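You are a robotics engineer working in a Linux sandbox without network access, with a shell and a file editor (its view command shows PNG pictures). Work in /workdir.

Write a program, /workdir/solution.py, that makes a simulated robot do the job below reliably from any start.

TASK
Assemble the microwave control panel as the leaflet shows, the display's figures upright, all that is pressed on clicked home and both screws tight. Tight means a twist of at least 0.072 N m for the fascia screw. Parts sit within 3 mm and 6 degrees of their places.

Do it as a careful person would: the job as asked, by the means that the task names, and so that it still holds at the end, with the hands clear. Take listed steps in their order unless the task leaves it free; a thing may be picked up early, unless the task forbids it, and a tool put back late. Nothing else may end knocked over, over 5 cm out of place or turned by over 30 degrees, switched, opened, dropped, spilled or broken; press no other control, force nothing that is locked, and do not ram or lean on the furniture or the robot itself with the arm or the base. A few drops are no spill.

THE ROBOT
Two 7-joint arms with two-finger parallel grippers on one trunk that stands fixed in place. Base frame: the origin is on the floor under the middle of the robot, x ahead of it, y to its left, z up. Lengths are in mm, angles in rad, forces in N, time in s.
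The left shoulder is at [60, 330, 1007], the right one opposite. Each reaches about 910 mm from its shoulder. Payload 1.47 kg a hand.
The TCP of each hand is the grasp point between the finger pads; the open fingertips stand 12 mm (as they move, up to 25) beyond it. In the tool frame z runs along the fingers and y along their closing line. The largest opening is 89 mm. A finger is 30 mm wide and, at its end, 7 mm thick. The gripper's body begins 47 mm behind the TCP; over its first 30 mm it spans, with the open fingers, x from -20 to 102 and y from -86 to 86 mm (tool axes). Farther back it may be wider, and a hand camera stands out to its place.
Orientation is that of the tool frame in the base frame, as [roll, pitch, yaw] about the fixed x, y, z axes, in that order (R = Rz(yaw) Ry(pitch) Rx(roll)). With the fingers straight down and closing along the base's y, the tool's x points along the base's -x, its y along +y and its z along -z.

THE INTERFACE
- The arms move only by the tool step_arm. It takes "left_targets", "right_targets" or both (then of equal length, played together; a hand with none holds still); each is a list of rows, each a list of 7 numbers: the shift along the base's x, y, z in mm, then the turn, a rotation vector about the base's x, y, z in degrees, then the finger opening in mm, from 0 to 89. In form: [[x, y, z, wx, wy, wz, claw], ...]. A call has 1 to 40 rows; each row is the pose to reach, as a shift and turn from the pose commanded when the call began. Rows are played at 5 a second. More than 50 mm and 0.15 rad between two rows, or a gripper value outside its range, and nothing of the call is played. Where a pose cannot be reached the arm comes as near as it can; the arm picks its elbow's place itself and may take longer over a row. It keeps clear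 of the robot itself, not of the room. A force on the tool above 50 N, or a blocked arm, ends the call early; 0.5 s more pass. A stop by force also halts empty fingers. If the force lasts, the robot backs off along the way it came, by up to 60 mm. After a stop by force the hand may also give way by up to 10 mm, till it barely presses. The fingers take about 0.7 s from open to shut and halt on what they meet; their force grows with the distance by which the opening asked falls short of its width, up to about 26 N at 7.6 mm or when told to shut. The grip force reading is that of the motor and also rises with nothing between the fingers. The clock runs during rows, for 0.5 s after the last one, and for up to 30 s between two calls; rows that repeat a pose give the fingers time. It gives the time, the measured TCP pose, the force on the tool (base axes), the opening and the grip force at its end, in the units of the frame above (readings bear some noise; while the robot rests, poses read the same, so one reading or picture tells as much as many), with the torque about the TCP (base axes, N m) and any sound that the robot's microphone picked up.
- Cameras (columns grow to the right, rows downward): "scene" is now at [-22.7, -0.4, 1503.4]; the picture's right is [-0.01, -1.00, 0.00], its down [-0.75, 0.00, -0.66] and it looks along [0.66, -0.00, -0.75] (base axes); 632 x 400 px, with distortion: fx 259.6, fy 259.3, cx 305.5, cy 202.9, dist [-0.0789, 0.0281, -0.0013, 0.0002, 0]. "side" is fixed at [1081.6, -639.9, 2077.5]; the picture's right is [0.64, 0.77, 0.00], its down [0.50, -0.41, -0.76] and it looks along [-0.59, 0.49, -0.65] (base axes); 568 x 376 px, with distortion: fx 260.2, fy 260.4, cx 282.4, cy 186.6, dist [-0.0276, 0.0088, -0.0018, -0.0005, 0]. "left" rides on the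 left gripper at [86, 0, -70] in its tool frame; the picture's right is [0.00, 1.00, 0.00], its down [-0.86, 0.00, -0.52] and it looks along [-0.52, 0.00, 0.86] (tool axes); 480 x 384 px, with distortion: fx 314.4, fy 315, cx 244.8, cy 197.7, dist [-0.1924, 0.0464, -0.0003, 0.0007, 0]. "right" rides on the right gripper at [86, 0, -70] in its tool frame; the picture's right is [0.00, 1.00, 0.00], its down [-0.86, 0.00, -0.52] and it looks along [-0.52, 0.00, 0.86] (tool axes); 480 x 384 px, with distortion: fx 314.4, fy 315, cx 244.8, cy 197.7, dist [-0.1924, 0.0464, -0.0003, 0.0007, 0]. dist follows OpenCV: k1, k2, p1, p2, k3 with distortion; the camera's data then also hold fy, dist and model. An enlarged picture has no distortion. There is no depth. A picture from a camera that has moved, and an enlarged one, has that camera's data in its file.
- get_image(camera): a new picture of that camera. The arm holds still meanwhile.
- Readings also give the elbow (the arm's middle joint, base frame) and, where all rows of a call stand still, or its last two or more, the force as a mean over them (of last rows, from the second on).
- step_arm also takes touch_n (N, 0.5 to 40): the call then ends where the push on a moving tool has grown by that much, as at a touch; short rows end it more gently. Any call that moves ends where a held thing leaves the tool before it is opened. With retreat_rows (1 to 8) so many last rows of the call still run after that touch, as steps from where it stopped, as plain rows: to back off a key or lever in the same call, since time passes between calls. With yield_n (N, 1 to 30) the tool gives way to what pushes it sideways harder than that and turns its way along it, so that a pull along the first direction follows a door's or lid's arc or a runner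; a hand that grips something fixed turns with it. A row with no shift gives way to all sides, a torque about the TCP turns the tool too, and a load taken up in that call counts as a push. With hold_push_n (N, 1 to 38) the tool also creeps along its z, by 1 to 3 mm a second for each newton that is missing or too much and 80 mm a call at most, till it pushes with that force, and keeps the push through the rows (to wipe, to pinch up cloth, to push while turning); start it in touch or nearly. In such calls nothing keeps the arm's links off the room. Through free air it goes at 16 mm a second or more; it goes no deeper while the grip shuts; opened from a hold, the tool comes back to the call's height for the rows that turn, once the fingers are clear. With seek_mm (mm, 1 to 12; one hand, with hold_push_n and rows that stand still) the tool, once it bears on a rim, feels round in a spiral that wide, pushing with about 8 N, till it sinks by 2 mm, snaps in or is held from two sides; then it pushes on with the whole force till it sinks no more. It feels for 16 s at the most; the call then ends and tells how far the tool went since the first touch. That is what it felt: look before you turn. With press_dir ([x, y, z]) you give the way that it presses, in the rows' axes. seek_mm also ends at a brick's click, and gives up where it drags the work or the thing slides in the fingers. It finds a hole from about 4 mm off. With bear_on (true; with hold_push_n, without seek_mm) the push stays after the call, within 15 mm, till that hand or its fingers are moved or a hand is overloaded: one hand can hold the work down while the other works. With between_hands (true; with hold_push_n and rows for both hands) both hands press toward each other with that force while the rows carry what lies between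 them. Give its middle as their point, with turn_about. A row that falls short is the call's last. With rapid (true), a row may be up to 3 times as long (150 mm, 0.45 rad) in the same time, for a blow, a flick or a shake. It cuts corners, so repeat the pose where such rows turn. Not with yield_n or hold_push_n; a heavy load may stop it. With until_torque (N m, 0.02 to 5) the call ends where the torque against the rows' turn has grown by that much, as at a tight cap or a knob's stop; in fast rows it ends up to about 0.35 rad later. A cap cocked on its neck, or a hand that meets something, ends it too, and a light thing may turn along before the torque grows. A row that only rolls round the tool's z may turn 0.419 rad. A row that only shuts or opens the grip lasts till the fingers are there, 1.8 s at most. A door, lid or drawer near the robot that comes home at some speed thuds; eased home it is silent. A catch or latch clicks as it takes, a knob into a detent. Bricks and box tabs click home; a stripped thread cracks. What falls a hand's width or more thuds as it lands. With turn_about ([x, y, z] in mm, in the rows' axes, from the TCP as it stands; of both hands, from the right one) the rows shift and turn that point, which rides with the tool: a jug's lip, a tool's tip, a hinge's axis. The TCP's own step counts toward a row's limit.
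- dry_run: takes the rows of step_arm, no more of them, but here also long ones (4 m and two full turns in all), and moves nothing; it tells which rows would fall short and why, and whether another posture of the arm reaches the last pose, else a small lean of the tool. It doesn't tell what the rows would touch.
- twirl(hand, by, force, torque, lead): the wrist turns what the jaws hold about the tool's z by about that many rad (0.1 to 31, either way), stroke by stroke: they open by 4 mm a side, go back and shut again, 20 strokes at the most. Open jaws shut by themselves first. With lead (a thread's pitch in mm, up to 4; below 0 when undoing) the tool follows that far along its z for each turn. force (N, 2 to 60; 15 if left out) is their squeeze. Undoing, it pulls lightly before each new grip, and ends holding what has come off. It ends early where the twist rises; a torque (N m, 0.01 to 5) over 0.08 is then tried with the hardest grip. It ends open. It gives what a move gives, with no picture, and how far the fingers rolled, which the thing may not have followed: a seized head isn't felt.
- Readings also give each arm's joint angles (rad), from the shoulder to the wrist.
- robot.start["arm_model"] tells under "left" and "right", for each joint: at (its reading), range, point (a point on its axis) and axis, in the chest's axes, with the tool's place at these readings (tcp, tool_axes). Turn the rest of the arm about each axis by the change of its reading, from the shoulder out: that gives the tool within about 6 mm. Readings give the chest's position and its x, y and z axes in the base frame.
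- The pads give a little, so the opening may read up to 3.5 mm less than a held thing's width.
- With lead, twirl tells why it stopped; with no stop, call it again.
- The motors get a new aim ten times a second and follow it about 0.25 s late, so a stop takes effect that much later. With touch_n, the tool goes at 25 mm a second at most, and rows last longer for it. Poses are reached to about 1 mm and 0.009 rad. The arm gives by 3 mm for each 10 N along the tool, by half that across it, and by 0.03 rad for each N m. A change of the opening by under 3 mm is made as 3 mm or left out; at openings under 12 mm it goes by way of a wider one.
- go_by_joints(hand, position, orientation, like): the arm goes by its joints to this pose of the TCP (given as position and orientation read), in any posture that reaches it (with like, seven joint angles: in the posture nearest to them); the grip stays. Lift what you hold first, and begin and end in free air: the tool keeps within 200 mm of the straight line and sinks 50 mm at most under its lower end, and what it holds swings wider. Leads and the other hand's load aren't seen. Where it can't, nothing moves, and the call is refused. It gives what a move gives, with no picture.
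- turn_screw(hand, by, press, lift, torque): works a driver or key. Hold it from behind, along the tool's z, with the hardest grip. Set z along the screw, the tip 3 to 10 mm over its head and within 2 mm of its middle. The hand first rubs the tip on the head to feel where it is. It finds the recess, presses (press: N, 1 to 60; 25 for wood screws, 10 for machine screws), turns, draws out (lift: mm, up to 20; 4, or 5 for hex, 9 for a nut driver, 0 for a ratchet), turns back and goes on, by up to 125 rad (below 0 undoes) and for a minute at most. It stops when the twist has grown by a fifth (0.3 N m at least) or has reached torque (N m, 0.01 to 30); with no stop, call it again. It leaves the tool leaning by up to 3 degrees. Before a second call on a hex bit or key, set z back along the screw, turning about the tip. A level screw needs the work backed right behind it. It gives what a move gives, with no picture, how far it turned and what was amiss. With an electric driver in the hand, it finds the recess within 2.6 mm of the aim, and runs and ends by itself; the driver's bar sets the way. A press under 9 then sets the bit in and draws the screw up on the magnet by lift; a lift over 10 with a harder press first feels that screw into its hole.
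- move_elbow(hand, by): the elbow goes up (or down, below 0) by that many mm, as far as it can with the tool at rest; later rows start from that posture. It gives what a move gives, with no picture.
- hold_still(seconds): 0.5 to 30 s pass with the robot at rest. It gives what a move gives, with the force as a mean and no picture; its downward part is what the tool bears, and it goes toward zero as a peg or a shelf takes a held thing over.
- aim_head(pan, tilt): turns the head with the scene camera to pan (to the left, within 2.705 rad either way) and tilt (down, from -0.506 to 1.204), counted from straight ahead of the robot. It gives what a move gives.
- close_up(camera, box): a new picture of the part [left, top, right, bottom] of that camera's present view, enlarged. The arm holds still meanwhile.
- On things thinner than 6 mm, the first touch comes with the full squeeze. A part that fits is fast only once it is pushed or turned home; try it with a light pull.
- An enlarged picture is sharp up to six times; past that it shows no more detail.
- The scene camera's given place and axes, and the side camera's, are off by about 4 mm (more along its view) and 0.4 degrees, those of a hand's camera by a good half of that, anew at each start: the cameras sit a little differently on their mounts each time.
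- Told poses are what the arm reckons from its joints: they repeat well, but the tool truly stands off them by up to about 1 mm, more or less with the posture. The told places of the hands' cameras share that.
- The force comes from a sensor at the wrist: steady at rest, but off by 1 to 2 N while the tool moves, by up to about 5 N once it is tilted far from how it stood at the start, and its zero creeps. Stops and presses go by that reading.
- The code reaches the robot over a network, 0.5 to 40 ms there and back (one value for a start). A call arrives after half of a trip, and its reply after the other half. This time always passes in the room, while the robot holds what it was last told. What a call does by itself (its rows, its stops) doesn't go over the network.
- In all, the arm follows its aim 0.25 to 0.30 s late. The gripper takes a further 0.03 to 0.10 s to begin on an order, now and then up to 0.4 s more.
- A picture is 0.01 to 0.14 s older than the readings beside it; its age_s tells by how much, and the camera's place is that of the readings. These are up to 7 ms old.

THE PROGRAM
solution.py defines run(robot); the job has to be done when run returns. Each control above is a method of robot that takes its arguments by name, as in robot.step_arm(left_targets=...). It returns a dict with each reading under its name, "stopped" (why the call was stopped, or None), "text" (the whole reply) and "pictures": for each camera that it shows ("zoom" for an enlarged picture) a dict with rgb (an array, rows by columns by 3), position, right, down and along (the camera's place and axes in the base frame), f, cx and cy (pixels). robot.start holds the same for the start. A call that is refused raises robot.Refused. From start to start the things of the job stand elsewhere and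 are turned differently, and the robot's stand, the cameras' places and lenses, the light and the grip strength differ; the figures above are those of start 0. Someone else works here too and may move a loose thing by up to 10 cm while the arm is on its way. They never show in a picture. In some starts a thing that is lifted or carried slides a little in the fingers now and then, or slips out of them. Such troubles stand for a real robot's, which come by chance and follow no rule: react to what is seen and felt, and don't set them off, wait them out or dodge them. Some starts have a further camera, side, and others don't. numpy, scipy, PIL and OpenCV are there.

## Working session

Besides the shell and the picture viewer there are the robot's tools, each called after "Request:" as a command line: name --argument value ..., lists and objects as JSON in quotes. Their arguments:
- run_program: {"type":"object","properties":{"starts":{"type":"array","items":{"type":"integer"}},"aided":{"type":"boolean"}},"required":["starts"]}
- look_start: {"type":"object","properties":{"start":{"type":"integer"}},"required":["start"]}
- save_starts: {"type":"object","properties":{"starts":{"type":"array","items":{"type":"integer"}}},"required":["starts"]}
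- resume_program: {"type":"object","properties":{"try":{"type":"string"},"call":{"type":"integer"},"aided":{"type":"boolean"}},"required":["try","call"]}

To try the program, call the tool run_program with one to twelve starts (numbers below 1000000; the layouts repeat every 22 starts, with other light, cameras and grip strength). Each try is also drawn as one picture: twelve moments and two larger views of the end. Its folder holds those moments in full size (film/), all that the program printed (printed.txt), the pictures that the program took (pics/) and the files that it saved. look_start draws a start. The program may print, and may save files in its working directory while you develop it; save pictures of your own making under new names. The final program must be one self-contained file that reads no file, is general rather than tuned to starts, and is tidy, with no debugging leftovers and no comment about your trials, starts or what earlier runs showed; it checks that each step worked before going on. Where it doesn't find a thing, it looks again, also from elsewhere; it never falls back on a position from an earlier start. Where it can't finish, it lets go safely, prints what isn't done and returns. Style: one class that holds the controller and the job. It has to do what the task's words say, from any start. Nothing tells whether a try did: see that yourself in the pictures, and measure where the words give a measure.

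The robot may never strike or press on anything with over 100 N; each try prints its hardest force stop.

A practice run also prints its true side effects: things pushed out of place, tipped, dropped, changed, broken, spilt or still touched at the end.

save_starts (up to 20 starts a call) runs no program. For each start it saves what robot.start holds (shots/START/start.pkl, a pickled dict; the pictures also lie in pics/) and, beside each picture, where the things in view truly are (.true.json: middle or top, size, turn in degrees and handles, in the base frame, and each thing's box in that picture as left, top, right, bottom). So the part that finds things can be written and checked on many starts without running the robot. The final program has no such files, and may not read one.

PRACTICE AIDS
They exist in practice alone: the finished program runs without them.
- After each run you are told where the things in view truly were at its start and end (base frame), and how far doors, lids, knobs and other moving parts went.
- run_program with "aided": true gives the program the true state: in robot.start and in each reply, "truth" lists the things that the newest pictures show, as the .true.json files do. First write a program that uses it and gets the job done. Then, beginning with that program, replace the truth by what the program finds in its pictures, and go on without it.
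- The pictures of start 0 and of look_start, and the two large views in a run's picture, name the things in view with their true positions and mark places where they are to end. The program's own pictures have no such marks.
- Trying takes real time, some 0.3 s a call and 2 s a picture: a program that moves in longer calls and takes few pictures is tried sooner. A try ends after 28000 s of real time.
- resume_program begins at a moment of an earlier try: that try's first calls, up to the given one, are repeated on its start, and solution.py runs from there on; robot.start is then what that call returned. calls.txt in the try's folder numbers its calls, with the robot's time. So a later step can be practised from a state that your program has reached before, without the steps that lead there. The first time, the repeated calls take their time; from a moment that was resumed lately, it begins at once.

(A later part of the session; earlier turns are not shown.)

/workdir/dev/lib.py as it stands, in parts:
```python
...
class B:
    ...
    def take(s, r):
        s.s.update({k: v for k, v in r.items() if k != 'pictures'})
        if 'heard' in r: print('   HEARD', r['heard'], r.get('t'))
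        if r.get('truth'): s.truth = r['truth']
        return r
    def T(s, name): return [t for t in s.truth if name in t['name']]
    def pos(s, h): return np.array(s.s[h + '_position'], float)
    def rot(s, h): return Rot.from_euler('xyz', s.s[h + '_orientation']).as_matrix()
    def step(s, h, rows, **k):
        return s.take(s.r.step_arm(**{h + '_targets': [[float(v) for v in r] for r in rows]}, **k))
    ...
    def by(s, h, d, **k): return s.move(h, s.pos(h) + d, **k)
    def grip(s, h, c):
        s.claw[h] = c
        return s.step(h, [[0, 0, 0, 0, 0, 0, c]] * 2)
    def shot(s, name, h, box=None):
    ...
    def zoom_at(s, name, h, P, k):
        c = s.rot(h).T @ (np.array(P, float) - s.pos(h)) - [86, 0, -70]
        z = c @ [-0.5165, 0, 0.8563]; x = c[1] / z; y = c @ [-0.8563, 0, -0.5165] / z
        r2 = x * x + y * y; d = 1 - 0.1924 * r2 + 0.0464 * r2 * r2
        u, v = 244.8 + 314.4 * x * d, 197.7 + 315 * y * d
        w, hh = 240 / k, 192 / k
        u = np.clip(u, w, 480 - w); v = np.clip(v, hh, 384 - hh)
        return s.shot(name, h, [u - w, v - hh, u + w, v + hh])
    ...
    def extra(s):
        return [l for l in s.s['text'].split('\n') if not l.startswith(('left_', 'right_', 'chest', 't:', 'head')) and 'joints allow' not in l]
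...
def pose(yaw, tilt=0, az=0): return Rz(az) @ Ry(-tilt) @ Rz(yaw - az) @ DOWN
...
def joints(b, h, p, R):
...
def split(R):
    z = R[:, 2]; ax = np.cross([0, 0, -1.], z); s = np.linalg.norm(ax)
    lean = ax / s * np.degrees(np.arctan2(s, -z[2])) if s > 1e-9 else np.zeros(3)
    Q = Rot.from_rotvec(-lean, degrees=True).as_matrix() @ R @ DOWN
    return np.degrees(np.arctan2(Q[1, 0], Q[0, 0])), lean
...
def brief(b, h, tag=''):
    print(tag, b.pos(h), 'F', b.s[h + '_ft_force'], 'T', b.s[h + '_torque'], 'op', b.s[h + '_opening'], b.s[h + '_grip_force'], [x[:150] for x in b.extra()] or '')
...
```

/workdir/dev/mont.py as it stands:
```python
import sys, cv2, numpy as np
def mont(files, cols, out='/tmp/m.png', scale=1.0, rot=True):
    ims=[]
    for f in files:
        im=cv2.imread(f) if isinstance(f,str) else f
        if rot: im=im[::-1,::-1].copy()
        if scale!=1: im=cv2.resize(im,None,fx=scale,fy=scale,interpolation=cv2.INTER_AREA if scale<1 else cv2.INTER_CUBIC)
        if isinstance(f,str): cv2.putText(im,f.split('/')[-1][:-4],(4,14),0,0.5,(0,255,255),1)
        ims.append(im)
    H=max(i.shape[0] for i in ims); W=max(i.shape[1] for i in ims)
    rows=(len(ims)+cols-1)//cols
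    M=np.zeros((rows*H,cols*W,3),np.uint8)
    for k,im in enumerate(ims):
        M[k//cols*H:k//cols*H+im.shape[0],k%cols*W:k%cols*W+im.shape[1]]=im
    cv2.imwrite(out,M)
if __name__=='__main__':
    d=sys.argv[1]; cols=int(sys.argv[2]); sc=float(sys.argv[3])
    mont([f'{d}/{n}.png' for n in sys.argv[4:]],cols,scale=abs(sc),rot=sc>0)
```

View /tmp/m.png

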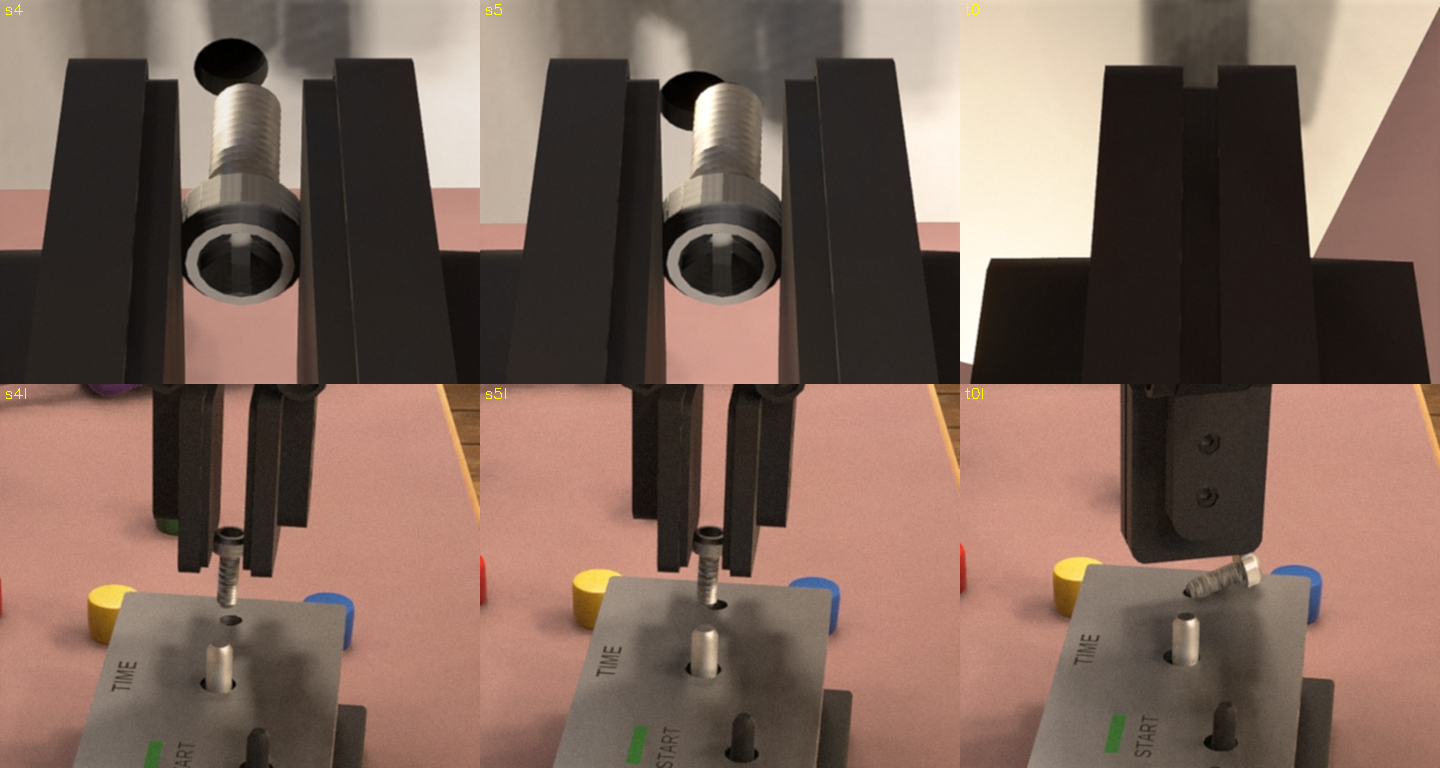

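```bash
cd /workdir; head -40 runs/008_start2/printed.txt | cut -c1-150; echo; cat dev/e6.py; head -50 runs/009_start2/printed.txt | cut -c1-170
```

```text
ax 0 -0.20 0.70 0.70 0.60 0.70 1.80 1.70 1.70 1.70 1.70 2.70 2.50 2.50 2.50 2.50 2.50 2.50 2.50 1.50 1.50 1.50 1.50 1.50 0.60 0.60 0.60 0.60 0.60
ax 2 -0.60 0.50 0.40 0.40 0.40 0.40 1.50 1.40 1.40 1.40 1.40 2.30 2.20 2.20 2.20 2.20 2.20 2.20 1.20 1.40 1.30 1.30 1.30 0.30 0.40 0.40 0.40 0.40
ax 3 -0.00 -0.00 0.47 0.47 0.47 0.47 0.47 1.10 0.98 0.98 0.98 0.98 1.61 1.50 1.50 1.50 0.98 0.98 0.98 0.98 0.98 0.47 0.47 0.47 0.47 0.47 0.07 0.07
    y 0.1 0.1 0.1 0.5 0.5 0.4 0.5 0.3 0.3 0.3 0.3 0.3 0.3 0.2 0.2 0.2 0.2 0.3 0.3 0.3 0.3 0.4 0.4 0.4 0.4 0.4 0.6 0.5
    x 0.4 0.4 0.2 0.1 0.1 0.1 0.1 0.2 0.1 0.1 0.1 0.1 0.3 0.1 0.1 0.1 0.0 0.1 0.1 0.1 0.1 0.0 0.1 0.1 0.1 0.1 0.2 0.1
ax 5 -0.06 -0.06 -0.06 0.46 0.46 0.46 0.46 0.46 0.97 0.97 0.97 0.97 0.97 1.49 1.49 1.49 0.92 0.92 0.92 0.92 0.92 0.46 0.46 0.46 0.46 0.46 -0.06 -0.06
    y 0.5 0.5 0.5 0.5 0.5 0.5 0.5 0.5 0.4 0.5 0.5 0.5 0.5 0.4 0.5 0.5 0.5 0.5 0.5 0.4 0.5 0.5 0.4 0.5 0.5 0.4 0.5 0.4
    x 0.1 0.1 0.1 0.1 0.1 0.1 0.1 0.1 0.0 0.1 0.0 0.0 0.0 0.0 0.0 0.0 0.0 0.0 0.0 0.0 0.0 0.0 0.0 0.0 0.0 0.0 0.0 0.0
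back 0 -0.10 0.20 0.90 1.20 1.00 0.80 1.50 2.10 1.80 2.50 2.30 3.10
back 1 0.60 0.60 1.10 0.70 1.00 1.10 1.60 1.90 2.00 2.50 2.40 2.40
back 5 0.06 0.17 0.46 0.52 0.52 0.86 0.74 0.86 0.97 0.86 0.97 1.38
joints -0.1 -0.1 -0.1 1.1 1.0 1.0 1.0 2.1

def run(robot):
    b = B(robot); h = 'left'
    R = pose(180)
    joints(b, h, [613, 143, 900], R)
    p0 = b.pos(h); R0 = b.rot(h)
    def now(): return np.r_[b.pos(h) - p0, Rot.from_matrix(b.rot(h) @ R0.T).as_rotvec(degrees=True)]
    f = lambda v: ' '.join(f'{x:.1f}' for x in v)
    for ax, st in ((0, .2), (2, .2), (3, .1), (5, .1)):
        d = np.zeros(6); d[ax] = st; out = []
        for s in [1] * 14 + [-1] * 14:
            b.step(h, [[*(s * d), 89]]); out.append(now())
        out = np.array(out); print('ax', ax, ' '.join(f'{x:.2f}' for x in out[:, ax]))
        if ax > 2: print('    y', f(out[:, 1])); print('    x', f(out[:, 0]))
    for ax, st in ((0, .2), (1, .2), (5, .1)):
        out = []
        for i in range(12):
            d = np.zeros(6); d[ax] = st
            b.step(h, [[5, 5, 10, 0, 0, 2, 89], [5, 5, 10, 0, 0, 2, 89], [*d, 89]]); out.append(now())
        out = np.array(out); print('back', ax, ' '.join(f'{x:.2f}' for x in out[:, ax]))
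    out = []
    p = b.pos(h)
    for i in range(8):
        joints(b, h, p + [0.25 * i, 0, 0], R); out.append(b.pos(h) - p)
    print('joints', f(np.array(out)[:, 0]))
board reach 619.7111659974139 510.56239869354226 goal z 787.0020168949437
[ 0.18  0.55 -0.5   0.08  0.2  -0.04]
down [725.4  32.7 782.7] F [-0.3, 0.0, 0.2] T [0.01, -0.04, 0.0] op 31.5 0.0 ["left joints allow a turn about the tool's z of: [3.84, -0.873]"]
grip [725.5  32.5 783.1] F [-0.3, -0.1, 0.4] T [0.02, -0.04, 0.01] op 26.0 28.3 ["left joints allow a turn about the tool's z of: [3.84, -0.873]"]
up [725.9  32.2 843.6] F [-0.3, -0.3, -1.6] T [0.04, -0.07, 0.02] op 26.0 28.1 ["left joints allow a turn about the tool's z of: [3.84, -2.618]"]
Traceback (most recent call last):
  File "solution.py", line 173, in run
    carry('board', [718.55, 21.13, 751.5], -86.73, [-11.2, 12, 7], 26, 10, B0, hy, 6)
    ~~~~~^^^^^^^^^^^^^^^^^^^^^^^^^^^^^^^^^^^^^^^^^^^^^^^^^^^^^^^^^^^^^^^^^^^^^^^^^^^^
  File "solution.py", line 163, in carry
    glide(b, h, q + [0, 0, 60], S); b.move(h, q + [0, 0, 20], S, v=15); print(fine(b, h, q + [0, 0, 20], S))
                                                                              ~~~~^^^^^^^^^^^^^^^^^^^^^^^^^
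  File "solution.py", line 148, in fine
    b.step(h, [[*d, *w, b.claw[h]]])
    ~~~~~~^^^^^^^^^^^^^^^^^^^^^^^^^^
  File "solution.py", line 22, in step
    return s.take(s.r.step_arm(**{h + '_targets': [[float(v) for v in r] for r in rows]}, **k))
                  ~~~~~~~~~~~~^^^^^^^^^^^^^^^^^^^^^^^^^^^^^^^^^^^^^^^^^^^^^^^^^^^^^^^^^^^^^^^^
Refused: row 1 steps farther than a row can; nothing moved
```

```bash
cd /workdir; cat > dev/e14.py <<'E'
def run(robot):
    b = B(robot); h = 'right'; rng = np.random.default_rng(1)
    f = lambda v: ' '.join(f'{x:.1f}' for x in v)
    for k in range(4):
        p = np.round([600, -150, 860] + rng.uniform(-50, 50, 3), 1); R = pose(rng.uniform(150, 270))
        joints(b, h, p, R); print('goal', p, 'told', b.pos(h))
        for ax in (0, 1):
            out = []; d = np.zeros(6); d[ax] = 0.1
            for s in [1] * 22: b.step(h, [[*(s * d), 89]]); out.append(b.pos(h)[ax] % 10)
            print('  +', f(out)); out = []
            for s in [-1] * 22: b.step(h, [[*(s * d), 89]]); out.append(b.pos(h)[ax] % 10)
            print('  -', f(out))
        out = []
        for i in range(3):
            b.by(h, [0, 0, -6], v=1, touch_n=3); out.append(b.pos(h) - p); b.by(h, [0, 0, 6]); out.append(b.pos(h) - p)
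        print('  dn', ' | '.join(f(o) for o in out))
E
cat dev/lib.py dev/e14.py > solution.py
```

```text
(no output)
```

Request:
run_program --starts '[2]' --aided true

```text
start 2: the program ran to its end; ended at 305 s after 380 calls; force stops 0; side effects: none; picture: runs/018_start2/film.png
truly, at the start (base frame, mm): panel housing middle [600.0, 32.0, 759.0], turned -97.0 degrees; panel circuit board middle [718.0, 21.0, 768.0], turned -87.0 degrees; panel fascia middle [824.0, -54.0, 755.0], turned -93.0 degrees; display module middle [612.0, 343.0, 751.0], turned -100.0 degrees; plug-in relay middle [732.0, 205.0, 748.0], turned -79.0 degrees; plug-in relay middle [568.0, 387.0, 748.0], turned -124.0 degrees; buzzer middle [678.0, 403.0, 747.0], turned -108.0 degrees; blue panel button middle [549.0, -196.0, 746.0], turned -95.0 degrees; yellow panel button middle [611.0, -200.0, 746.0], turned -116.0 degrees; white panel button middle [664.0, -299.0, 746.0], turned -104.0 degrees; red panel button middle [653.0, -212.0, 746.0], turned -93.0 degrees; green panel button middle [592.0, -274.0, 746.0], turned -109.0 degrees; panel knob middle [676.0, 345.0, 748.0], turned -118.0 degrees; panel knob middle [744.0, 299.0, 748.0], turned -100.0 degrees; fascia screw middle [704.0, -194.0, 757.0], turned -75.0 degrees; fascia screw middle [713.0, -229.0, 757.0], turned -75.0 degrees
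truly, at the end (base frame, mm): panel housing middle [600.0, 32.0, 759.0], turned -97.0 degrees; panel circuit board middle [718.0, 21.0, 768.0], turned -87.0 degrees; panel fascia middle [824.0, -54.0, 755.0], turned -93.0 degrees; display module middle [612.0, 343.0, 751.0], turned -100.0 degrees; plug-in relay middle [732.0, 205.0, 748.0], turned -79.0 degrees; plug-in relay middle [568.0, 387.0, 748.0], turned -124.0 degrees; buzzer middle [678.0, 403.0, 747.0], turned -108.0 degrees; blue panel button middle [549.0, -196.0, 746.0], turned -95.0 degrees; yellow panel button middle [611.0, -200.0, 746.0], turned -116.0 degrees; white panel button middle [664.0, -299.0, 746.0], turned -104.0 degrees; red panel button middle [653.0, -212.0, 746.0], turned -93.0 degrees; green panel button middle [592.0, -274.0, 746.0], turned -109.0 degrees; panel knob middle [676.0, 345.0, 748.0], turned -118.0 degrees; panel knob middle [744.0, 299.0, 748.0], turned -100.0 degrees; fascia screw middle [704.0, -194.0, 757.0], turned -75.0 degrees; fascia screw middle [713.0, -229.0, 757.0], turned -75.0 degrees
goal [ 601.2 -105.   824.4] told [ 601.5 -104.5  824.2]
  + 1.6 1.6 1.6 1.6 1.6 1.6 1.6 1.6 1.6 2.6 2.6 2.6 2.6 2.6 2.6 2.6 2.6 2.6 2.6 3.8 3.8 3.8
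  - 3.8 3.8 3.8 3.8 2.5 2.6 2.6 2.6 2.6 2.6 2.6 2.6 2.6 2.6 1.4 1.5 1.5 1.5 1.5 1.5 1.5 1.5
  + 5.0 5.0 5.0 5.0 5.0 5.8 5.8 5.8 5.8 5.8 5.8 5.8 5.8 5.8 5.8 7.0 6.9 6.9 6.9 6.9 6.9 6.9
  - 6.9 6.9 6.9 6.9 6.9 6.9 6.9 6.9 5.8 5.9 5.9 5.9 5.9 5.9 5.9 5.9 5.9 5.9 5.0 5.1 5.0 5.0
  dn -0.1 0.0 -6.3 | 0.0 -0.2 0.3 | 0.2 0.3 -6.4 | -0.5 0.0 -0.1 | 0.3 0.2 -5.8 | 0.0 0.1 0.2
goal [ 581.2 -157.7  892.8] told [ 581.1 -158.3  892.4]
  + 1.2 1.2 1.2 1.2 2.0 2.0 2.0 2.0 2.0 2.0 2.0 2.0 2.0 2.0 3.3 3.3 3.3 3.3 3.3 3.3 3.3 3.3
  - 3.3 3.3 3.3 3.3 3.3 3.3 3.3 3.3 3.3 3.3 2.2 2.2 2.2 2.2 2.2 2.2 2.2 2.2 2.2 2.2 1.1 1.1
  + 2.1 2.1 2.1 3.1 2.9 2.9 2.9 2.9 2.9 2.9 2.9 2.9 2.9 4.1 3.9 3.9 3.9 3.9 3.9 3.9 3.9 3.9
  - 3.9 3.9 3.9 3.9 3.9 3.9 3.9 3.9 3.9 3.9 3.9 2.7 2.9 2.9 2.9 2.9 2.9 2.9 2.9 2.9 2.9 1.5
  dn 0.1 -0.7 -5.9 | -0.4 0.3 -0.3 | 0.1 0.4 -6.3 | -0.4 0.0 0.2 | 0.2 0.1 -5.9 | -0.4 0.3 0.3
goal [ 605.  -197.2  885.4] told [ 605.1 -197.8  885.3]
  + 5.0 5.0 5.0 5.0 5.0 5.9 6.0 6.0 6.0 6.0 6.0 6.0 6.0 6.0 6.0 6.9 6.9 6.9 6.9 6.9 6.9 6.9
  - 6.9 6.9 6.9 6.9 6.9 6.9 6.9 6.9 5.9 5.9 5.9 5.9 5.9 5.9 5.9 5.9 5.9 5.9 5.9 5.0 5.0 5.0
  + 2.3 3.3 3.3 3.3 3.3 3.3 3.3 3.3 3.3 3.3 3.3 4.2 4.6 4.6 4.6 4.6 4.6 4.6 4.6 4.6 4.6 4.6
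  - 4.6 4.6 4.6 4.6 4.6 4.6 4.6 4.6 4.6 4.6 4.6 3.9 3.3 3.3 3.3 3.3 3.3 3.3 3.3 3.3 3.3 2.3
  dn 0.1 -0.4 -5.7 | 0.0 -0.4 0.0 | -0.1 0.0 -6.3 | -0.6 -0.4 0.1 | 0.1 -0.1 -5.9 | -0.3 0.0 -0.4
goal [ 583.  -121.2  840.3] told [ 583.5 -122.1  840. ]
  + 3.0 3.1 3.1 3.1 3.1 3.1 4.0 4.0 4.0 4.0 4.0 4.0 4.0 4.0 4.0 4.0 4.9 4.9 4.9 4.9 4.9 4.9
  - 4.9 4.9 4.9 4.9 4.9 4.9 4.9 4.1 4.1 4.1 4.1 4.1 4.1 4.1 4.1 4.1 4.1 3.0 3.0 3.0 3.0 3.0
  + 8.6 8.6 8.6 8.6 9.6 9.5 9.5 9.5 9.5 9.5 9.5 9.5 9.5 9.5 0.7 0.8 0.8 0.8 0.8 0.7 0.8 0.7
  - 0.7 0.8 0.7 0.7 0.8 0.7 0.7 0.8 0.8 9.7 9.8 9.8 9.8 9.8 9.8 9.8 9.8 9.8 8.9 8.8 8.8 8.8
  dn 0.2 0.1 -6.1 | 0.3 -0.1 -0.2 | 0.0 0.0 -6.3 | 0.0 0.0 0.3 | -0.1 0.1 -5.9 | -0.4 -0.2 0.2
```

```bash
cd /workdir; cat > dev/e15.py <<'E'
def run(robot):
    b = B(robot); h = 'right'; b.claw = {'left': 0, 'right': 0}
    b.by(h, [-1.6, -0.2, 0]); brief(b, h, 'hover')
    b.by(h, [0, 0, -14], v=1, touch_n=3); brief(b, h, 'touch')
    b.zoom_at('s5', h, b.pos(h) - [0, 0, 32], 6); b.zoom_at('s5l', 'left', b.pos(h) - [0, 0, 32], 6)
    for i in range(3):
        b.take(robot.twirl(hand=h, by=6.28, force=15, lead=0.8, torque=0.06)); print(b.extra()); brief(b, h, b.s['t'])
        b.zoom_at(f't{i}', h, b.pos(h) - [0, 0, 32], 6); b.zoom_at(f't{i}l', 'left', b.pos(h) - [0, 0, 32], 6)
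E
cat dev/lib.py dev/e15.py > solution.py
```

```text
(no output)
```

Request:
resume_program --try "017_start2" --call 182 --aided true

```text
start 2: the program ran to its end; ended at 272 s after 13 calls; force stops 0; side effects: none; picture: runs/019_start2/film.png
truly, at the start (base frame, mm): panel housing middle [600.0, 32.0, 759.0], turned -97.0 degrees; panel circuit board middle [718.0, 21.0, 768.0], turned -87.0 degrees; panel fascia middle [824.0, -54.0, 755.0], turned -93.0 degrees; display module middle [612.0, 343.0, 751.0], turned -100.0 degrees; plug-in relay middle [732.0, 205.0, 748.0], turned -79.0 degrees; plug-in relay middle [568.0, 387.0, 748.0], turned -124.0 degrees; buzzer middle [678.0, 403.0, 747.0], turned -108.0 degrees; blue panel button middle [549.0, -196.0, 746.0], turned -95.0 degrees; yellow panel button middle [611.0, -200.0, 746.0], turned -116.0 degrees; white panel button middle [664.0, -299.0, 746.0], turned -104.0 degrees; red panel button middle [653.0, -212.0, 746.0], turned -93.0 degrees; green panel button middle [592.0, -274.0, 746.0], turned -109.0 degrees; panel knob middle [676.0, 345.0, 748.0], turned -118.0 degrees; panel knob middle [744.0, 299.0, 748.0], turned -100.0 degrees; fascia screw middle [704.0, -194.0, 757.0], turned -75.0 degrees; fascia screw middle [713.0, -229.0, 757.0], turned -75.0 degrees
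truly, at the end (base frame, mm): panel housing middle [600.0, 32.0, 759.0], turned -97.0 degrees; panel circuit board middle [600.0, 32.0, 774.0], turned -97.0 degrees; panel fascia middle [600.0, 32.0, 767.0], turned -97.0 degrees; display module middle [608.0, 101.0, 769.0], turned -97.0 degrees; plug-in relay middle [732.0, 205.0, 748.0], turned -79.0 degrees; blue panel button middle [549.0, -196.0, 746.0], turned -95.0 degrees; yellow panel button middle [611.0, -200.0, 746.0], turned -116.0 degrees; white panel button middle [664.0, -299.0, 746.0], turned -104.0 degrees; red panel button middle [653.0, -212.0, 746.0], turned -93.0 degrees; green panel button middle [592.0, -274.0, 746.0], turned -109.0 degrees; panel knob middle [676.0, 345.0, 748.0], turned -118.0 degrees; panel knob middle [744.0, 299.0, 748.0], turned -100.0 degrees; fascia screw middle [704.0, -194.0, 757.0], turned -75.0 degrees; fascia screw middle [581.0, -125.0, 779.0], turned -93.0 degrees; fascia screw block middle [708.0, -211.0, 748.0], turned -75.0 degrees; board rest middle [718.0, 21.0, 745.0], turned -87.0 degrees
hover [ 581.  -123.7  825.3] F [0.1, 0.0, 0.4] T [0.0, 0.01, 0.0] op 8.7 28.2 
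touch [ 581.  -123.9  812.2] F [-0.2, 0.1, 0.6] T [0.02, 0.03, 0.01] op 8.7 28.2 ["stopped in row 14 (right hand): the force on the tool changed by as much as was asked; the commanded pose now lies on the row's line, as far along as "]
['fingers rolled: 6.283', 'strokes: 3']
218.8 [ 581.2 -123.7  811.7] F [-0.2, 0.0, 0.4] T [0.01, -0.02, 0.0] op 14.7 0.1 ['fingers rolled: 6.283', 'strokes: 3']
['fingers rolled: 6.283', 'strokes: 3']
245.2 [ 581.2 -124.4  810.9] F [-0.1, 0.2, 0.7] T [-0.02, -0.01, 0.0] op 14.7 0.1 ['fingers rolled: 6.283', 'strokes: 3']
['fingers rolled: 6.283', 'strokes: 3']
272.0 [ 581.1 -124.3  810.5] F [0.2, 0.0, 0.3] T [0.01, 0.03, 0.0] op 14.7 0.0 ['fingers rolled: 6.283', 'strokes: 3']
```

```bash
cd /workdir; d=$(ls -d runs/* | tail -1); python3 dev/mont.py $d 4 -0.75 s5 t0 t1 t2 s5l t0l t1l t2l
```

```text
(no output)
```

View /tmp/m.png

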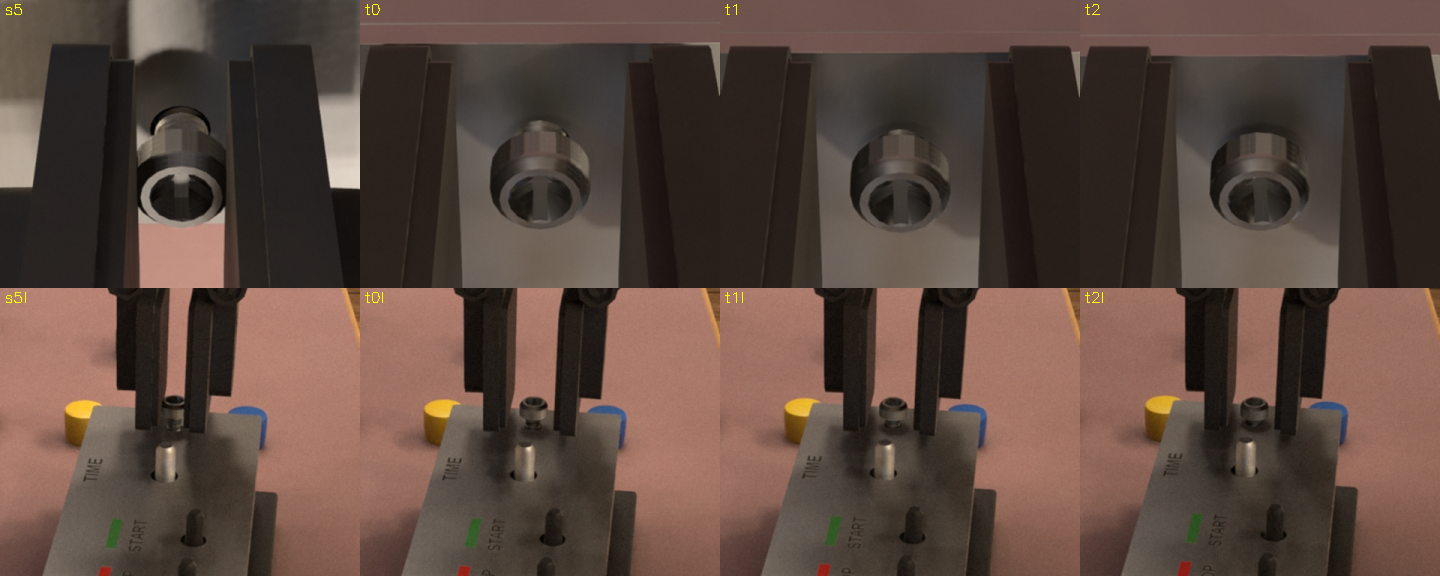

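```bash
cd /workdir; tail -1 runs/019_start2/calls.txt; cat > dev/e16.py <<'E'
def run(robot):
    b = B(robot); h = 'right'; b.claw = {'left': 0, 'right': 15}
    for i in range(4):
        b.take(robot.twirl(hand=h, by=6.28, force=15, lead=0.8, torque=0.1)); brief(b, h, b.s['t'])
        b.zoom_at(f't{i}', h, b.pos(h) - [0, 0, 32], 6); b.zoom_at(f't{i}l', 'left', b.pos(h) - [0, 0, 32], 6)
    print(b.s.keys())
E
cat dev/lib.py dev/e16.py > solution.py
```

```text
195 272.1 s close_up
```

Request:
resume_program --try "019_start2" --call 195 --aided true

```text
start 2: the program ran to its end; ended at 391 s after 12 calls; force stops 0; side effects: cp fascia is still touched; picture: runs/020_start2/film.png
truly, at the start (base frame, mm): panel housing middle [600.0, 32.0, 759.0], turned -97.0 degrees; panel circuit board middle [718.0, 21.0, 768.0], turned -87.0 degrees; panel fascia middle [824.0, -54.0, 755.0], turned -93.0 degrees; display module middle [612.0, 343.0, 751.0], turned -100.0 degrees; plug-in relay middle [732.0, 205.0, 748.0], turned -79.0 degrees; plug-in relay middle [568.0, 387.0, 748.0], turned -124.0 degrees; buzzer middle [678.0, 403.0, 747.0], turned -108.0 degrees; blue panel button middle [549.0, -196.0, 746.0], turned -95.0 degrees; yellow panel button middle [611.0, -200.0, 746.0], turned -116.0 degrees; white panel button middle [664.0, -299.0, 746.0], turned -104.0 degrees; red panel button middle [653.0, -212.0, 746.0], turned -93.0 degrees; green panel button middle [592.0, -274.0, 746.0], turned -109.0 degrees; panel knob middle [676.0, 345.0, 748.0], turned -118.0 degrees; panel knob middle [744.0, 299.0, 748.0], turned -100.0 degrees; fascia screw middle [704.0, -194.0, 757.0], turned -75.0 degrees; fascia screw middle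 [713.0, -229.0, 757.0], turned -75.0 degrees
truly, at the end (base frame, mm): panel housing middle [600.0, 32.0, 759.0], turned -97.0 degrees; panel circuit board middle [600.0, 31.0, 774.0], turned -97.0 degrees; panel fascia middle [600.0, 32.0, 767.0], turned -97.0 degrees; display module middle [608.0, 101.0, 769.0], turned -97.0 degrees; plug-in relay middle [732.0, 205.0, 748.0], turned -79.0 degrees; blue panel button middle [549.0, -196.0, 746.0], turned -95.0 degrees; yellow panel button middle [611.0, -200.0, 746.0], turned -116.0 degrees; white panel button middle [664.0, -299.0, 746.0], turned -104.0 degrees; red panel button middle [653.0, -212.0, 746.0], turned -93.0 degrees; green panel button middle [592.0, -274.0, 746.0], turned -109.0 degrees; panel knob middle [676.0, 345.0, 748.0], turned -118.0 degrees; panel knob middle [744.0, 299.0, 748.0], turned -100.0 degrees; fascia screw middle [704.0, -194.0, 757.0], turned -75.0 degrees; fascia screw middle [581.0, -125.0, 777.0], turned -117.0 degrees; fascia screw block middle [708.0, -211.0, 748.0], turned -75.0 degrees; board rest middle [718.0, 21.0, 745.0], turned -87.0 degrees
298.6 [ 581.1 -124.3  809.5] F [0.0, 0.0, 0.4] T [0.01, 0.0, 0.0] op 14.7 0.0 ['fingers rolled: 6.283', 'strokes: 3']
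324.9 [ 581.2 -124.2  809.2] F [0.0, -0.2, 0.6] T [0.04, 0.0, -0.01] op 14.7 0.1 ['fingers rolled: 6.283', 'strokes: 3']
350.9 [ 581.4 -124.5  808.6] F [-0.2, 0.0, 0.4] T [0.01, -0.02, 0.0] op 14.7 0.1 ['fingers rolled: 6.283', 'strokes: 3']
390.6 [ 581.3 -124.4  808.5] F [0.0, 0.0, 0.4] T [0.0, 0.01, 0.0] op 15.6 0.0 ['fingers rolled: 2.513', 'strokes: 5', 'stopped: the twist at the wrist rose to the torque asked for']
dict_keys(['stopped', 'text', 't', 'left_position', 'left_orientation', 'left_ft_force', 'left_torque', 'left_opening', 'left_grip_force', 'left_joint angles', 'left_elbow', 'right_position', 'right_orientation', 'right_ft_force', 'right_torque', 'right_opening', 'right_grip_force', 'right_joint angles', 'right_elbow', 'chest position', 'chest axes', 'head pan, tilt', '5.52 times; it has an f, cx and cy of its own', 'truth', 'pictures', 'arm_model', 'left_mean force', 'right_mean force', 'fingers rolled', 'strokes', '5.89 times; it has an f, cx and cy of its own', '5.53 times; it has an f, cx and cy of its own'])
```

```bash
cd /workdir; d=$(ls -d runs/* | tail -1); python3 dev/mont.py $d 4 -0.75 t0 t1 t2 t3 t0l t1l t2l t3l
```

```text
(no output)
```

View /tmp/m.png

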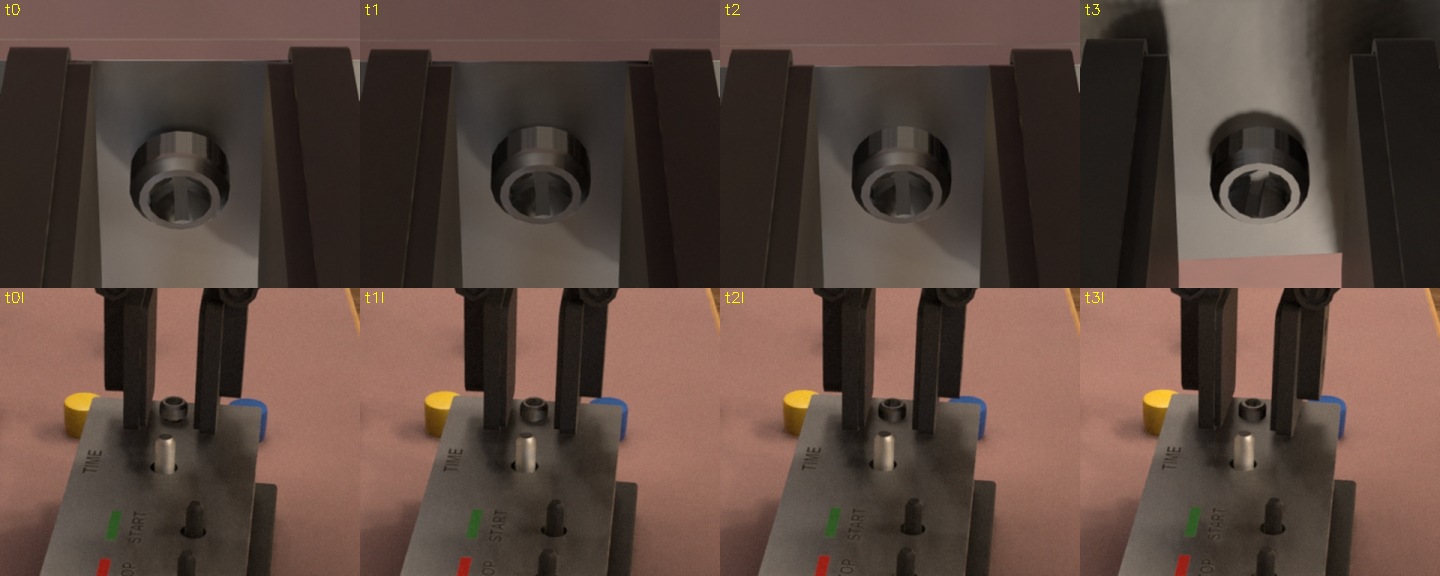

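```bash
cd /workdir; tail -1 runs/020_start2/calls.txt; cat > dev/e17.py <<'E'
def run(robot):
    b = B(robot); h = 'right'; b.claw = {'left': 0, 'right': 15}
    def tq(n=8):
        v = []
        for i in range(n): b.take(robot.hold_still(seconds=0.5)); v.append(b.s[h + '_torque'][2])
        return round(np.mean(v), 3), round(np.std(v), 3)
    print(b.s[h + '_joint angles'], [l for l in robot.start['text'].split('\n') if 'allow' in l])
    b.by(h, [0, 0, 0.7]); print('open', tq())
    b.grip(h, 0); print('shut', tq(), b.s[h + '_opening'], b.pos(h), b.s[h + '_ft_force'])
    for i in range(12):
        b.step(h, [[0, 0, 0, 0, 0, -2.5, 0], [0, 0, 0, 0, 0, -5, 0]]); t0 = b.s[h + '_torque'][2]; print(5 * i + 5, t0, tq(6), b.s[h + '_ft_force'])
        if i in (0, 5, 11): b.zoom_at(f't{i}', h, b.pos(h) - [0, 0, 25], 6)
    b.grip(h, 16); print('open', tq())
E
cat dev/lib.py dev/e17.py > solution.py
```

```text
207 390.7 s close_up
```

Request:
resume_program --try "020_start2" --call 207 --aided true

```text
start 2: the program ran to its end; ended at 505 s after 114 calls; force stops 0; side effects: none; picture: runs/021_start2/film.png
truly, at the start (base frame, mm): panel housing middle [600.0, 32.0, 759.0], turned -97.0 degrees; panel circuit board middle [718.0, 21.0, 768.0], turned -87.0 degrees; panel fascia middle [824.0, -54.0, 755.0], turned -93.0 degrees; display module middle [612.0, 343.0, 751.0], turned -100.0 degrees; plug-in relay middle [732.0, 205.0, 748.0], turned -79.0 degrees; plug-in relay middle [568.0, 387.0, 748.0], turned -124.0 degrees; buzzer middle [678.0, 403.0, 747.0], turned -108.0 degrees; blue panel button middle [549.0, -196.0, 746.0], turned -95.0 degrees; yellow panel button middle [611.0, -200.0, 746.0], turned -116.0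 degrees; white panel button middle [664.0, -299.0, 746.0], turned -104.0 degrees; red panel button middle [653.0, -212.0, 746.0], turned -93.0 degrees; green panel button middle [592.0, -274.0, 746.0], turned -109.0 degrees; panel knob middle [676.0, 345.0, 748.0], turned -118.0 degrees; panel knob middle [744.0, 299.0, 748.0], turned -100.0 degrees; fascia screw middle [704.0, -194.0, 757.0], turned -75.0 degrees; fascia screw middle [713.0, -229.0, 757.0], turned -75.0 degrees
truly, at the end (base frame, mm): panel housing middle [600.0, 32.0, 759.0], turned -97.0 degrees; panel circuit board middle [600.0, 31.0, 774.0], turned -97.0 degrees; panel fascia middle [600.0, 32.0, 767.0], turned -97.0 degrees; display module middle [608.0, 101.0, 769.0], turned -97.0 degrees; plug-in relay middle [732.0, 205.0, 748.0], turned -79.0 degrees; blue panel button middle [549.0, -196.0, 746.0], turned -95.0 degrees; yellow panel button middle [611.0, -200.0, 746.0], turned -116.0 degrees; white panel button middle [664.0, -299.0, 746.0], turned -104.0 degrees; red panel button middle [653.0, -212.0, 746.0], turned -93.0 degrees; green panel button middle [592.0, -274.0, 746.0], turned -109.0 degrees; panel knob middle [676.0, 345.0, 748.0], turned -118.0 degrees; panel knob middle [744.0, 299.0, 748.0], turned -100.0 degrees; fascia screw middle [704.0, -194.0, 757.0], turned -75.0 degrees; fascia screw middle [580.0, -125.0, 777.0], turned -117.0 degrees; fascia screw block middle [708.0, -211.0, 748.0], turned -75.0 degrees; board rest middle [718.0, 21.0, 745.0], turned -87.0 degrees
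[0.33, 0.492, 0.047, 1.859, -0.012, 0.784, -1.009] []
open (np.float64(-0.01), np.float64(0.0))
shut (np.float64(-0.004), np.float64(0.005)) 0.0 [ 581.7 -124.2  811.1] [-0.1, 0.2, 4.4]
5 0.01 (np.float64(0.0), np.float64(0.006)) [-0.3, -0.1, 4.3]
10 0.01 (np.float64(-0.005), np.float64(0.005)) [-0.7, -0.3, 4.7]
15 0.0 (np.float64(0.0), np.float64(0.006)) [0.8, -0.4, 4.0]
20 0.01 (np.float64(-0.005), np.float64(0.005)) [0.8, -0.2, 4.3]
25 0.0 (np.float64(-0.007), np.float64(0.005)) [0.5, 0.1, 4.2]
30 0.01 (np.float64(-0.002), np.float64(0.004)) [0.7, -0.2, 4.2]
35 0.0 (np.float64(-0.007), np.float64(0.005)) [0.2, 0.0, 3.9]
40 -0.01 (np.float64(-0.008), np.float64(0.004)) [-1.5, -0.6, 5.1]
45 -0.01 (np.float64(0.0), np.float64(0.0)) [0.6, -0.1, 4.1]
50 -0.01 (np.float64(-0.002), np.float64(0.004)) [-0.2, -1.1, 4.7]
55 0.01 (np.float64(0.002), np.float64(0.004)) [0.2, -0.1, 4.5]
60 0.0 (np.float64(-0.003), np.float64(0.005)) [-0.1, 0.1, 4.3]
open (np.float64(0.0), np.float64(0.0))
```

```bash
cd /workdir; sed -i 's/b.by(h, \[0, 0, 0.7\]); //; s/tq(6)/tq(2)/; s/def tq(n=8)/def tq(n=3)/; s/return round(np.mean(v), 3), round(np.std(v), 3)/return float(round(np.mean(v), 3))/' dev/e17.py; sed -i "s/t0, tq(2), b.s\[h + '_ft_force'\]/t0, tq(2), b.s[h + '_ft_force'], b.pos(h), b.s[h+'_opening'], b.extra()/" dev/e17.py; cat dev/lib.py dev/e17.py > solution.py
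```

```text
(no output)
```

Request:
resume_program --try "020_start2" --call 207 --aided true

```text
start 2: the program ran to its end; ended at 439 s after 50 calls; force stops 0; side effects: cp fascia is still touched; picture: runs/022_start2/film.png
truly, at the start (base frame, mm): panel housing middle [600.0, 32.0, 759.0], turned -97.0 degrees; panel circuit board middle [718.0, 21.0, 768.0], turned -87.0 degrees; panel fascia middle [824.0, -54.0, 755.0], turned -93.0 degrees; display module middle [612.0, 343.0, 751.0], turned -100.0 degrees; plug-in relay middle [732.0, 205.0, 748.0], turned -79.0 degrees; plug-in relay middle [568.0, 387.0, 748.0], turned -124.0 degrees; buzzer middle [678.0, 403.0, 747.0], turned -108.0 degrees; blue panel button middle [549.0, -196.0, 746.0], turned -95.0 degrees; yellow panel button middle [611.0, -200.0, 746.0], turned -116.0 degrees; white panel button middle [664.0, -299.0, 746.0], turned -104.0 degrees; red panel button middle [653.0, -212.0, 746.0], turned -93.0 degrees; green panel button middle [592.0, -274.0, 746.0], turned -109.0 degrees; panel knob middle [676.0, 345.0, 748.0], turned -118.0 degrees; panel knob middle [744.0, 299.0, 748.0], turned -100.0 degrees; fascia screw middle [704.0, -194.0, 757.0], turned -75.0 degrees; fascia screw middle [713.0, -229.0, 757.0], turned -75.0 degrees
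truly, at the end (base frame, mm): panel housing middle [600.0, 32.0, 759.0], turned -97.0 degrees; panel circuit board middle [600.0, 31.0, 774.0], turned -97.0 degrees; panel fascia middle [600.0, 32.0, 767.0], turned -97.0 degrees; display module middle [608.0, 101.0, 769.0], turned -97.0 degrees; plug-in relay middle [732.0, 205.0, 748.0], turned -79.0 degrees; blue panel button middle [549.0, -196.0, 746.0], turned -95.0 degrees; yellow panel button middle [611.0, -200.0, 746.0], turned -116.0 degrees; white panel button middle [664.0, -299.0, 746.0], turned -104.0 degrees; red panel button middle [653.0, -212.0, 746.0], turned -93.0 degrees; green panel button middle [592.0, -274.0, 746.0], turned -109.0 degrees; panel knob middle [676.0, 345.0, 748.0], turned -118.0 degrees; panel knob middle [744.0, 299.0, 748.0], turned -100.0 degrees; fascia screw middle [704.0, -194.0, 757.0], turned -75.0 degrees; fascia screw middle [580.0, -125.0, 777.0], turned -119.0 degrees; fascia screw block middle [708.0, -211.0, 748.0], turned -75.0 degrees; board rest middle [718.0, 21.0, 745.0], turned -87.0 degrees
[0.33, 0.492, 0.047, 1.859, -0.012, 0.784, -1.009] []
open 0.0
shut 0.017 8.7 [ 580.9 -124.4  808.4] [-0.2, 0.2, 0.3]
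5 0.03 0.0 [0.4, 0.3, 0.3] [ 580.9 -124.4  808.3] 8.7 []
10 0.02 -0.015 [-0.3, -0.1, 0.5] [ 580.9 -124.3  808.3] 8.7 []
15 0.02 0.0 [-0.1, -0.1, 0.4] [ 581.  -124.3  808.3] 8.7 []
20 0.02 0.0 [0.5, 0.7, 0.3] [ 581.1 -124.   808.3] 8.7 []
25 0.05 -0.005 [-0.3, 0.0, 0.4] [ 581.1 -124.3  808.3] 8.7 []
30 0.02 -0.01 [0.5, 0.2, 0.4] [ 581.2 -124.1  808.3] 8.7 []
35 0.02 -0.025 [0.2, 0.1, 0.6] [ 581.2 -124.3  808.3] 8.7 []
40 0.02 -0.02 [-0.1, -0.2, 0.5] [ 581.3 -124.2  808.2] 8.7 []
45 0.02 0.005 [-0.8, -0.4, 0.8] [ 581.2 -124.4  808.2] 8.7 []
50 0.05 0.03 [0.4, -0.1, 0.5] [ 581.2 -124.4  808.3] 8.7 []
55 0.06 0.03 [0.1, -0.1, 1.0] [ 581.2 -124.4  808.3] 8.7 []
60 0.04 0.02 [0.0, 0.1, 0.7] [ 581.2 -124.5  808.3] 8.7 []
open 0.0
```

```bash
cd /workdir; cat > dev/e18.py <<'E'
def run(robot):
    b = B(robot); h = 'right'; b.claw = {'left': 0, 'right': 15}
    yaw = lambda: split(b.rot(h))[0]
    def sy():
        b.shot('x', h); return [t['yaw'] for t in b.T('screw') if t['centre'][0] < 650]
    def turn(step, n, tq):
        y0 = yaw(); r = b.step(h, [[0, 0, 0, 0, 0, -step * i, b.claw[h]] for i in range(1, n + 1)], until_torque=tq)
        d = (y0 - yaw() + 180) % 360 - 180
        return round(d), bool(r['stopped']), b.s[h + '_torque'][2]
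    def back(d):
        n = int(abs(d) // 20 + 1); b.step(h, [[0, 0, 0, 0, 0, d * i / n, b.claw[h]] for i in range(1, n + 1)])
    for step in (3, 15):
        for tq in (0.02, 0.04, 0.06):
            r = turn(step, 45 // step, tq); print('open', step, tq, r); back(r[0])
    for step in (3, 15):
        for tq in (0.04, 0.06, 0.08, 0.1, 0.13, 0.17):
            b.grip(h, 0); op = b.s[h + '_opening']; r = turn(step, 45 // step, tq); b.grip(h, 16); print('shut', op, step, tq, r, sy(), b.pos(h), b.extra()); back(r[0])
E
cat dev/lib.py dev/e18.py > solution.py
```

```text
(no output)
```

Request:
resume_program --try "020_start2" --call 207 --aided true

```text
start 2: the program ran to its end; ended at 479 s after 72 calls; force stops 0; side effects: none; picture: runs/023_start2/film.png
truly, at the start (base frame, mm): panel housing middle [600.0, 32.0, 759.0], turned -97.0 degrees; panel circuit board middle [718.0, 21.0, 768.0], turned -87.0 degrees; panel fascia middle [824.0, -54.0, 755.0], turned -93.0 degrees; display module middle [612.0, 343.0, 751.0], turned -100.0 degrees; plug-in relay middle [732.0, 205.0, 748.0], turned -79.0 degrees; plug-in relay middle [568.0, 387.0, 748.0], turned -124.0 degrees; buzzer middle [678.0, 403.0, 747.0], turned -108.0 degrees; blue panel button middle [549.0, -196.0, 746.0], turned -95.0 degrees; yellow panel button middle [611.0, -200.0, 746.0], turned -116.0 degrees; white panel button middle [664.0, -299.0, 746.0], turned -104.0 degrees; red panel button middle [653.0, -212.0, 746.0], turned -93.0 degrees; green panel button middle [592.0, -274.0, 746.0], turned -109.0 degrees; panel knob middle [676.0, 345.0, 748.0], turned -118.0 degrees; panel knob middle [744.0, 299.0, 748.0], turned -100.0 degrees; fascia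 screw middle [704.0, -194.0, 757.0], turned -75.0 degrees; fascia screw middle [713.0, -229.0, 757.0], turned -75.0 degrees
truly, at the end (base frame, mm): panel housing middle [600.0, 31.0, 759.0], turned -97.0 degrees; panel circuit board middle [599.0, 31.0, 774.0], turned -97.0 degrees; panel fascia middle [599.0, 32.0, 767.0], turned -97.0 degrees; display module middle [608.0, 101.0, 769.0], turned -97.0 degrees; plug-in relay middle [732.0, 205.0, 748.0], turned -79.0 degrees; blue panel button middle [549.0, -196.0, 746.0], turned -95.0 degrees; yellow panel button middle [611.0, -200.0, 746.0], turned -116.0 degrees; white panel button middle [664.0, -299.0, 746.0], turned -104.0 degrees; red panel button middle [653.0, -212.0, 746.0], turned -93.0 degrees; green panel button middle [592.0, -274.0, 746.0], turned -109.0 degrees; panel knob middle [676.0, 345.0, 748.0], turned -118.0 degrees; panel knob middle [744.0, 299.0, 748.0], turned -100.0 degrees; fascia screw middle [704.0, -194.0, 757.0], turned -75.0 degrees; fascia screw middle [580.0, -125.0, 777.0], turned -120.0 degrees; fascia screw block middle [708.0, -211.0, 748.0], turned -75.0 degrees; board rest middle [718.0, 21.0, 745.0], turned -87.0 degrees
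open 3 0.02 (45, False, -0.01)
open 3 0.04 (45, False, 0.0)
open 3 0.06 (45, False, 0.0)
open 15 0.02 (16, True, 0.01)
open 15 0.04 (45, False, -0.01)
open 15 0.06 (45, False, -0.01)
shut 8.7 3 0.04 (2, True, -0.01) [-117.0] [ 580.9 -124.7  808.4] ['taken']
shut 8.7 3 0.06 (1, True, -0.02) [-117.0] [ 580.9 -124.7  808.3] ['taken']
shut 8.7 3 0.08 (45, False, 0.02) [-118.0] [ 581.  -124.5  808.3] ['taken']
shut 8.7 3 0.1 (45, False, 0.04) [-119.0] [ 580.6 -124.6  808.3] ['taken']
shut 8.7 3 0.13 (45, False, 0.04) [-120.0] [ 580.8 -124.8  808.3] ['taken']
shut 8.7 3 0.17 (45, False, 0.0) [-121.0] [ 580.8 -124.3  808.4] ['taken']
shut 8.7 15 0.04 (0, True, 0.0) [-121.0] [ 580.7 -124.3  808.5] ['taken']
shut 8.7 15 0.06 (1, True, 0.0) [-121.0] [ 580.6 -124.3  808.3] ['taken']
shut 8.7 15 0.08 (4, True, -0.01) [-121.0] [ 580.6 -124.5  808.3] ['taken']
shut 8.7 15 0.1 (4, True, 0.01) [-120.0] [ 580.7 -124.4  808.2] ['taken']
shut 8.7 15 0.13 (45, False, 0.01) [-120.0] [ 580.8 -124.3  808.2] ['taken']
shut 8.7 15 0.17 (45, False, -0.01) [-120.0] [ 580.2 -124.2  808.2] ['taken']
```

```bash
cd /workdir; cat > dev/e19.py <<'E'
def run(robot):
    b = B(robot); h = 'right'; b.claw = {'left': 0, 'right': 15}
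    yaw = lambda: split(b.rot(h))[0]
    def sy():
        b.shot('x', h); return [t['yaw'] for t in b.T('screw') if t['centre'][0] < 650]
    def turn(steps, tq):
        y0 = yaw(); r = b.step(h, [[0, 0, 0, 0, 0, -a, b.claw[h]] for a in np.cumsum(steps)], **({'until_torque': tq} if tq else {}))
        d = (y0 - yaw() + 180) % 360 - 180
        return round(d), bool(r['stopped']), b.s[h + '_torque'][2]
    def back(d):
        n = int(abs(d) // 20 + 1); b.step(h, [[0, 0, 0, 0, 0, d * i / n, b.claw[h]] for i in range(1, n + 1)])
    def go(steps, tq):
        b.grip(h, 0); r = turn(steps, tq); b.grip(h, 16); print('shut', steps[-1], tq, r, sy(), [x[:40] for x in b.extra()][1:]); back(r[0])
    for tq in (0.07, 0.08, 0.09, 0.1, 0.11, 0.12): go([3, 6, 8, 8, 8, 8, 8], tq)
    for tq in (0.09, 0.11, 0.13, 0.15): go([4, 9, 14, 19, 24, 24], tq)
    for tq in (0.03, 0.04, 0.05, 0.06, 0.07, 0.08): go([-3] * 10, tq)
    for i in range(3): go([-3, -6, -8, -8], 0)
    for tq in (0.02, 0.02, 0.03, 0.04, 0.05, 0.06, 0.07, 0.08): go([3] * 25, tq)
E
cat dev/lib.py dev/e19.py > solution.py
```

```text
(no output)
```

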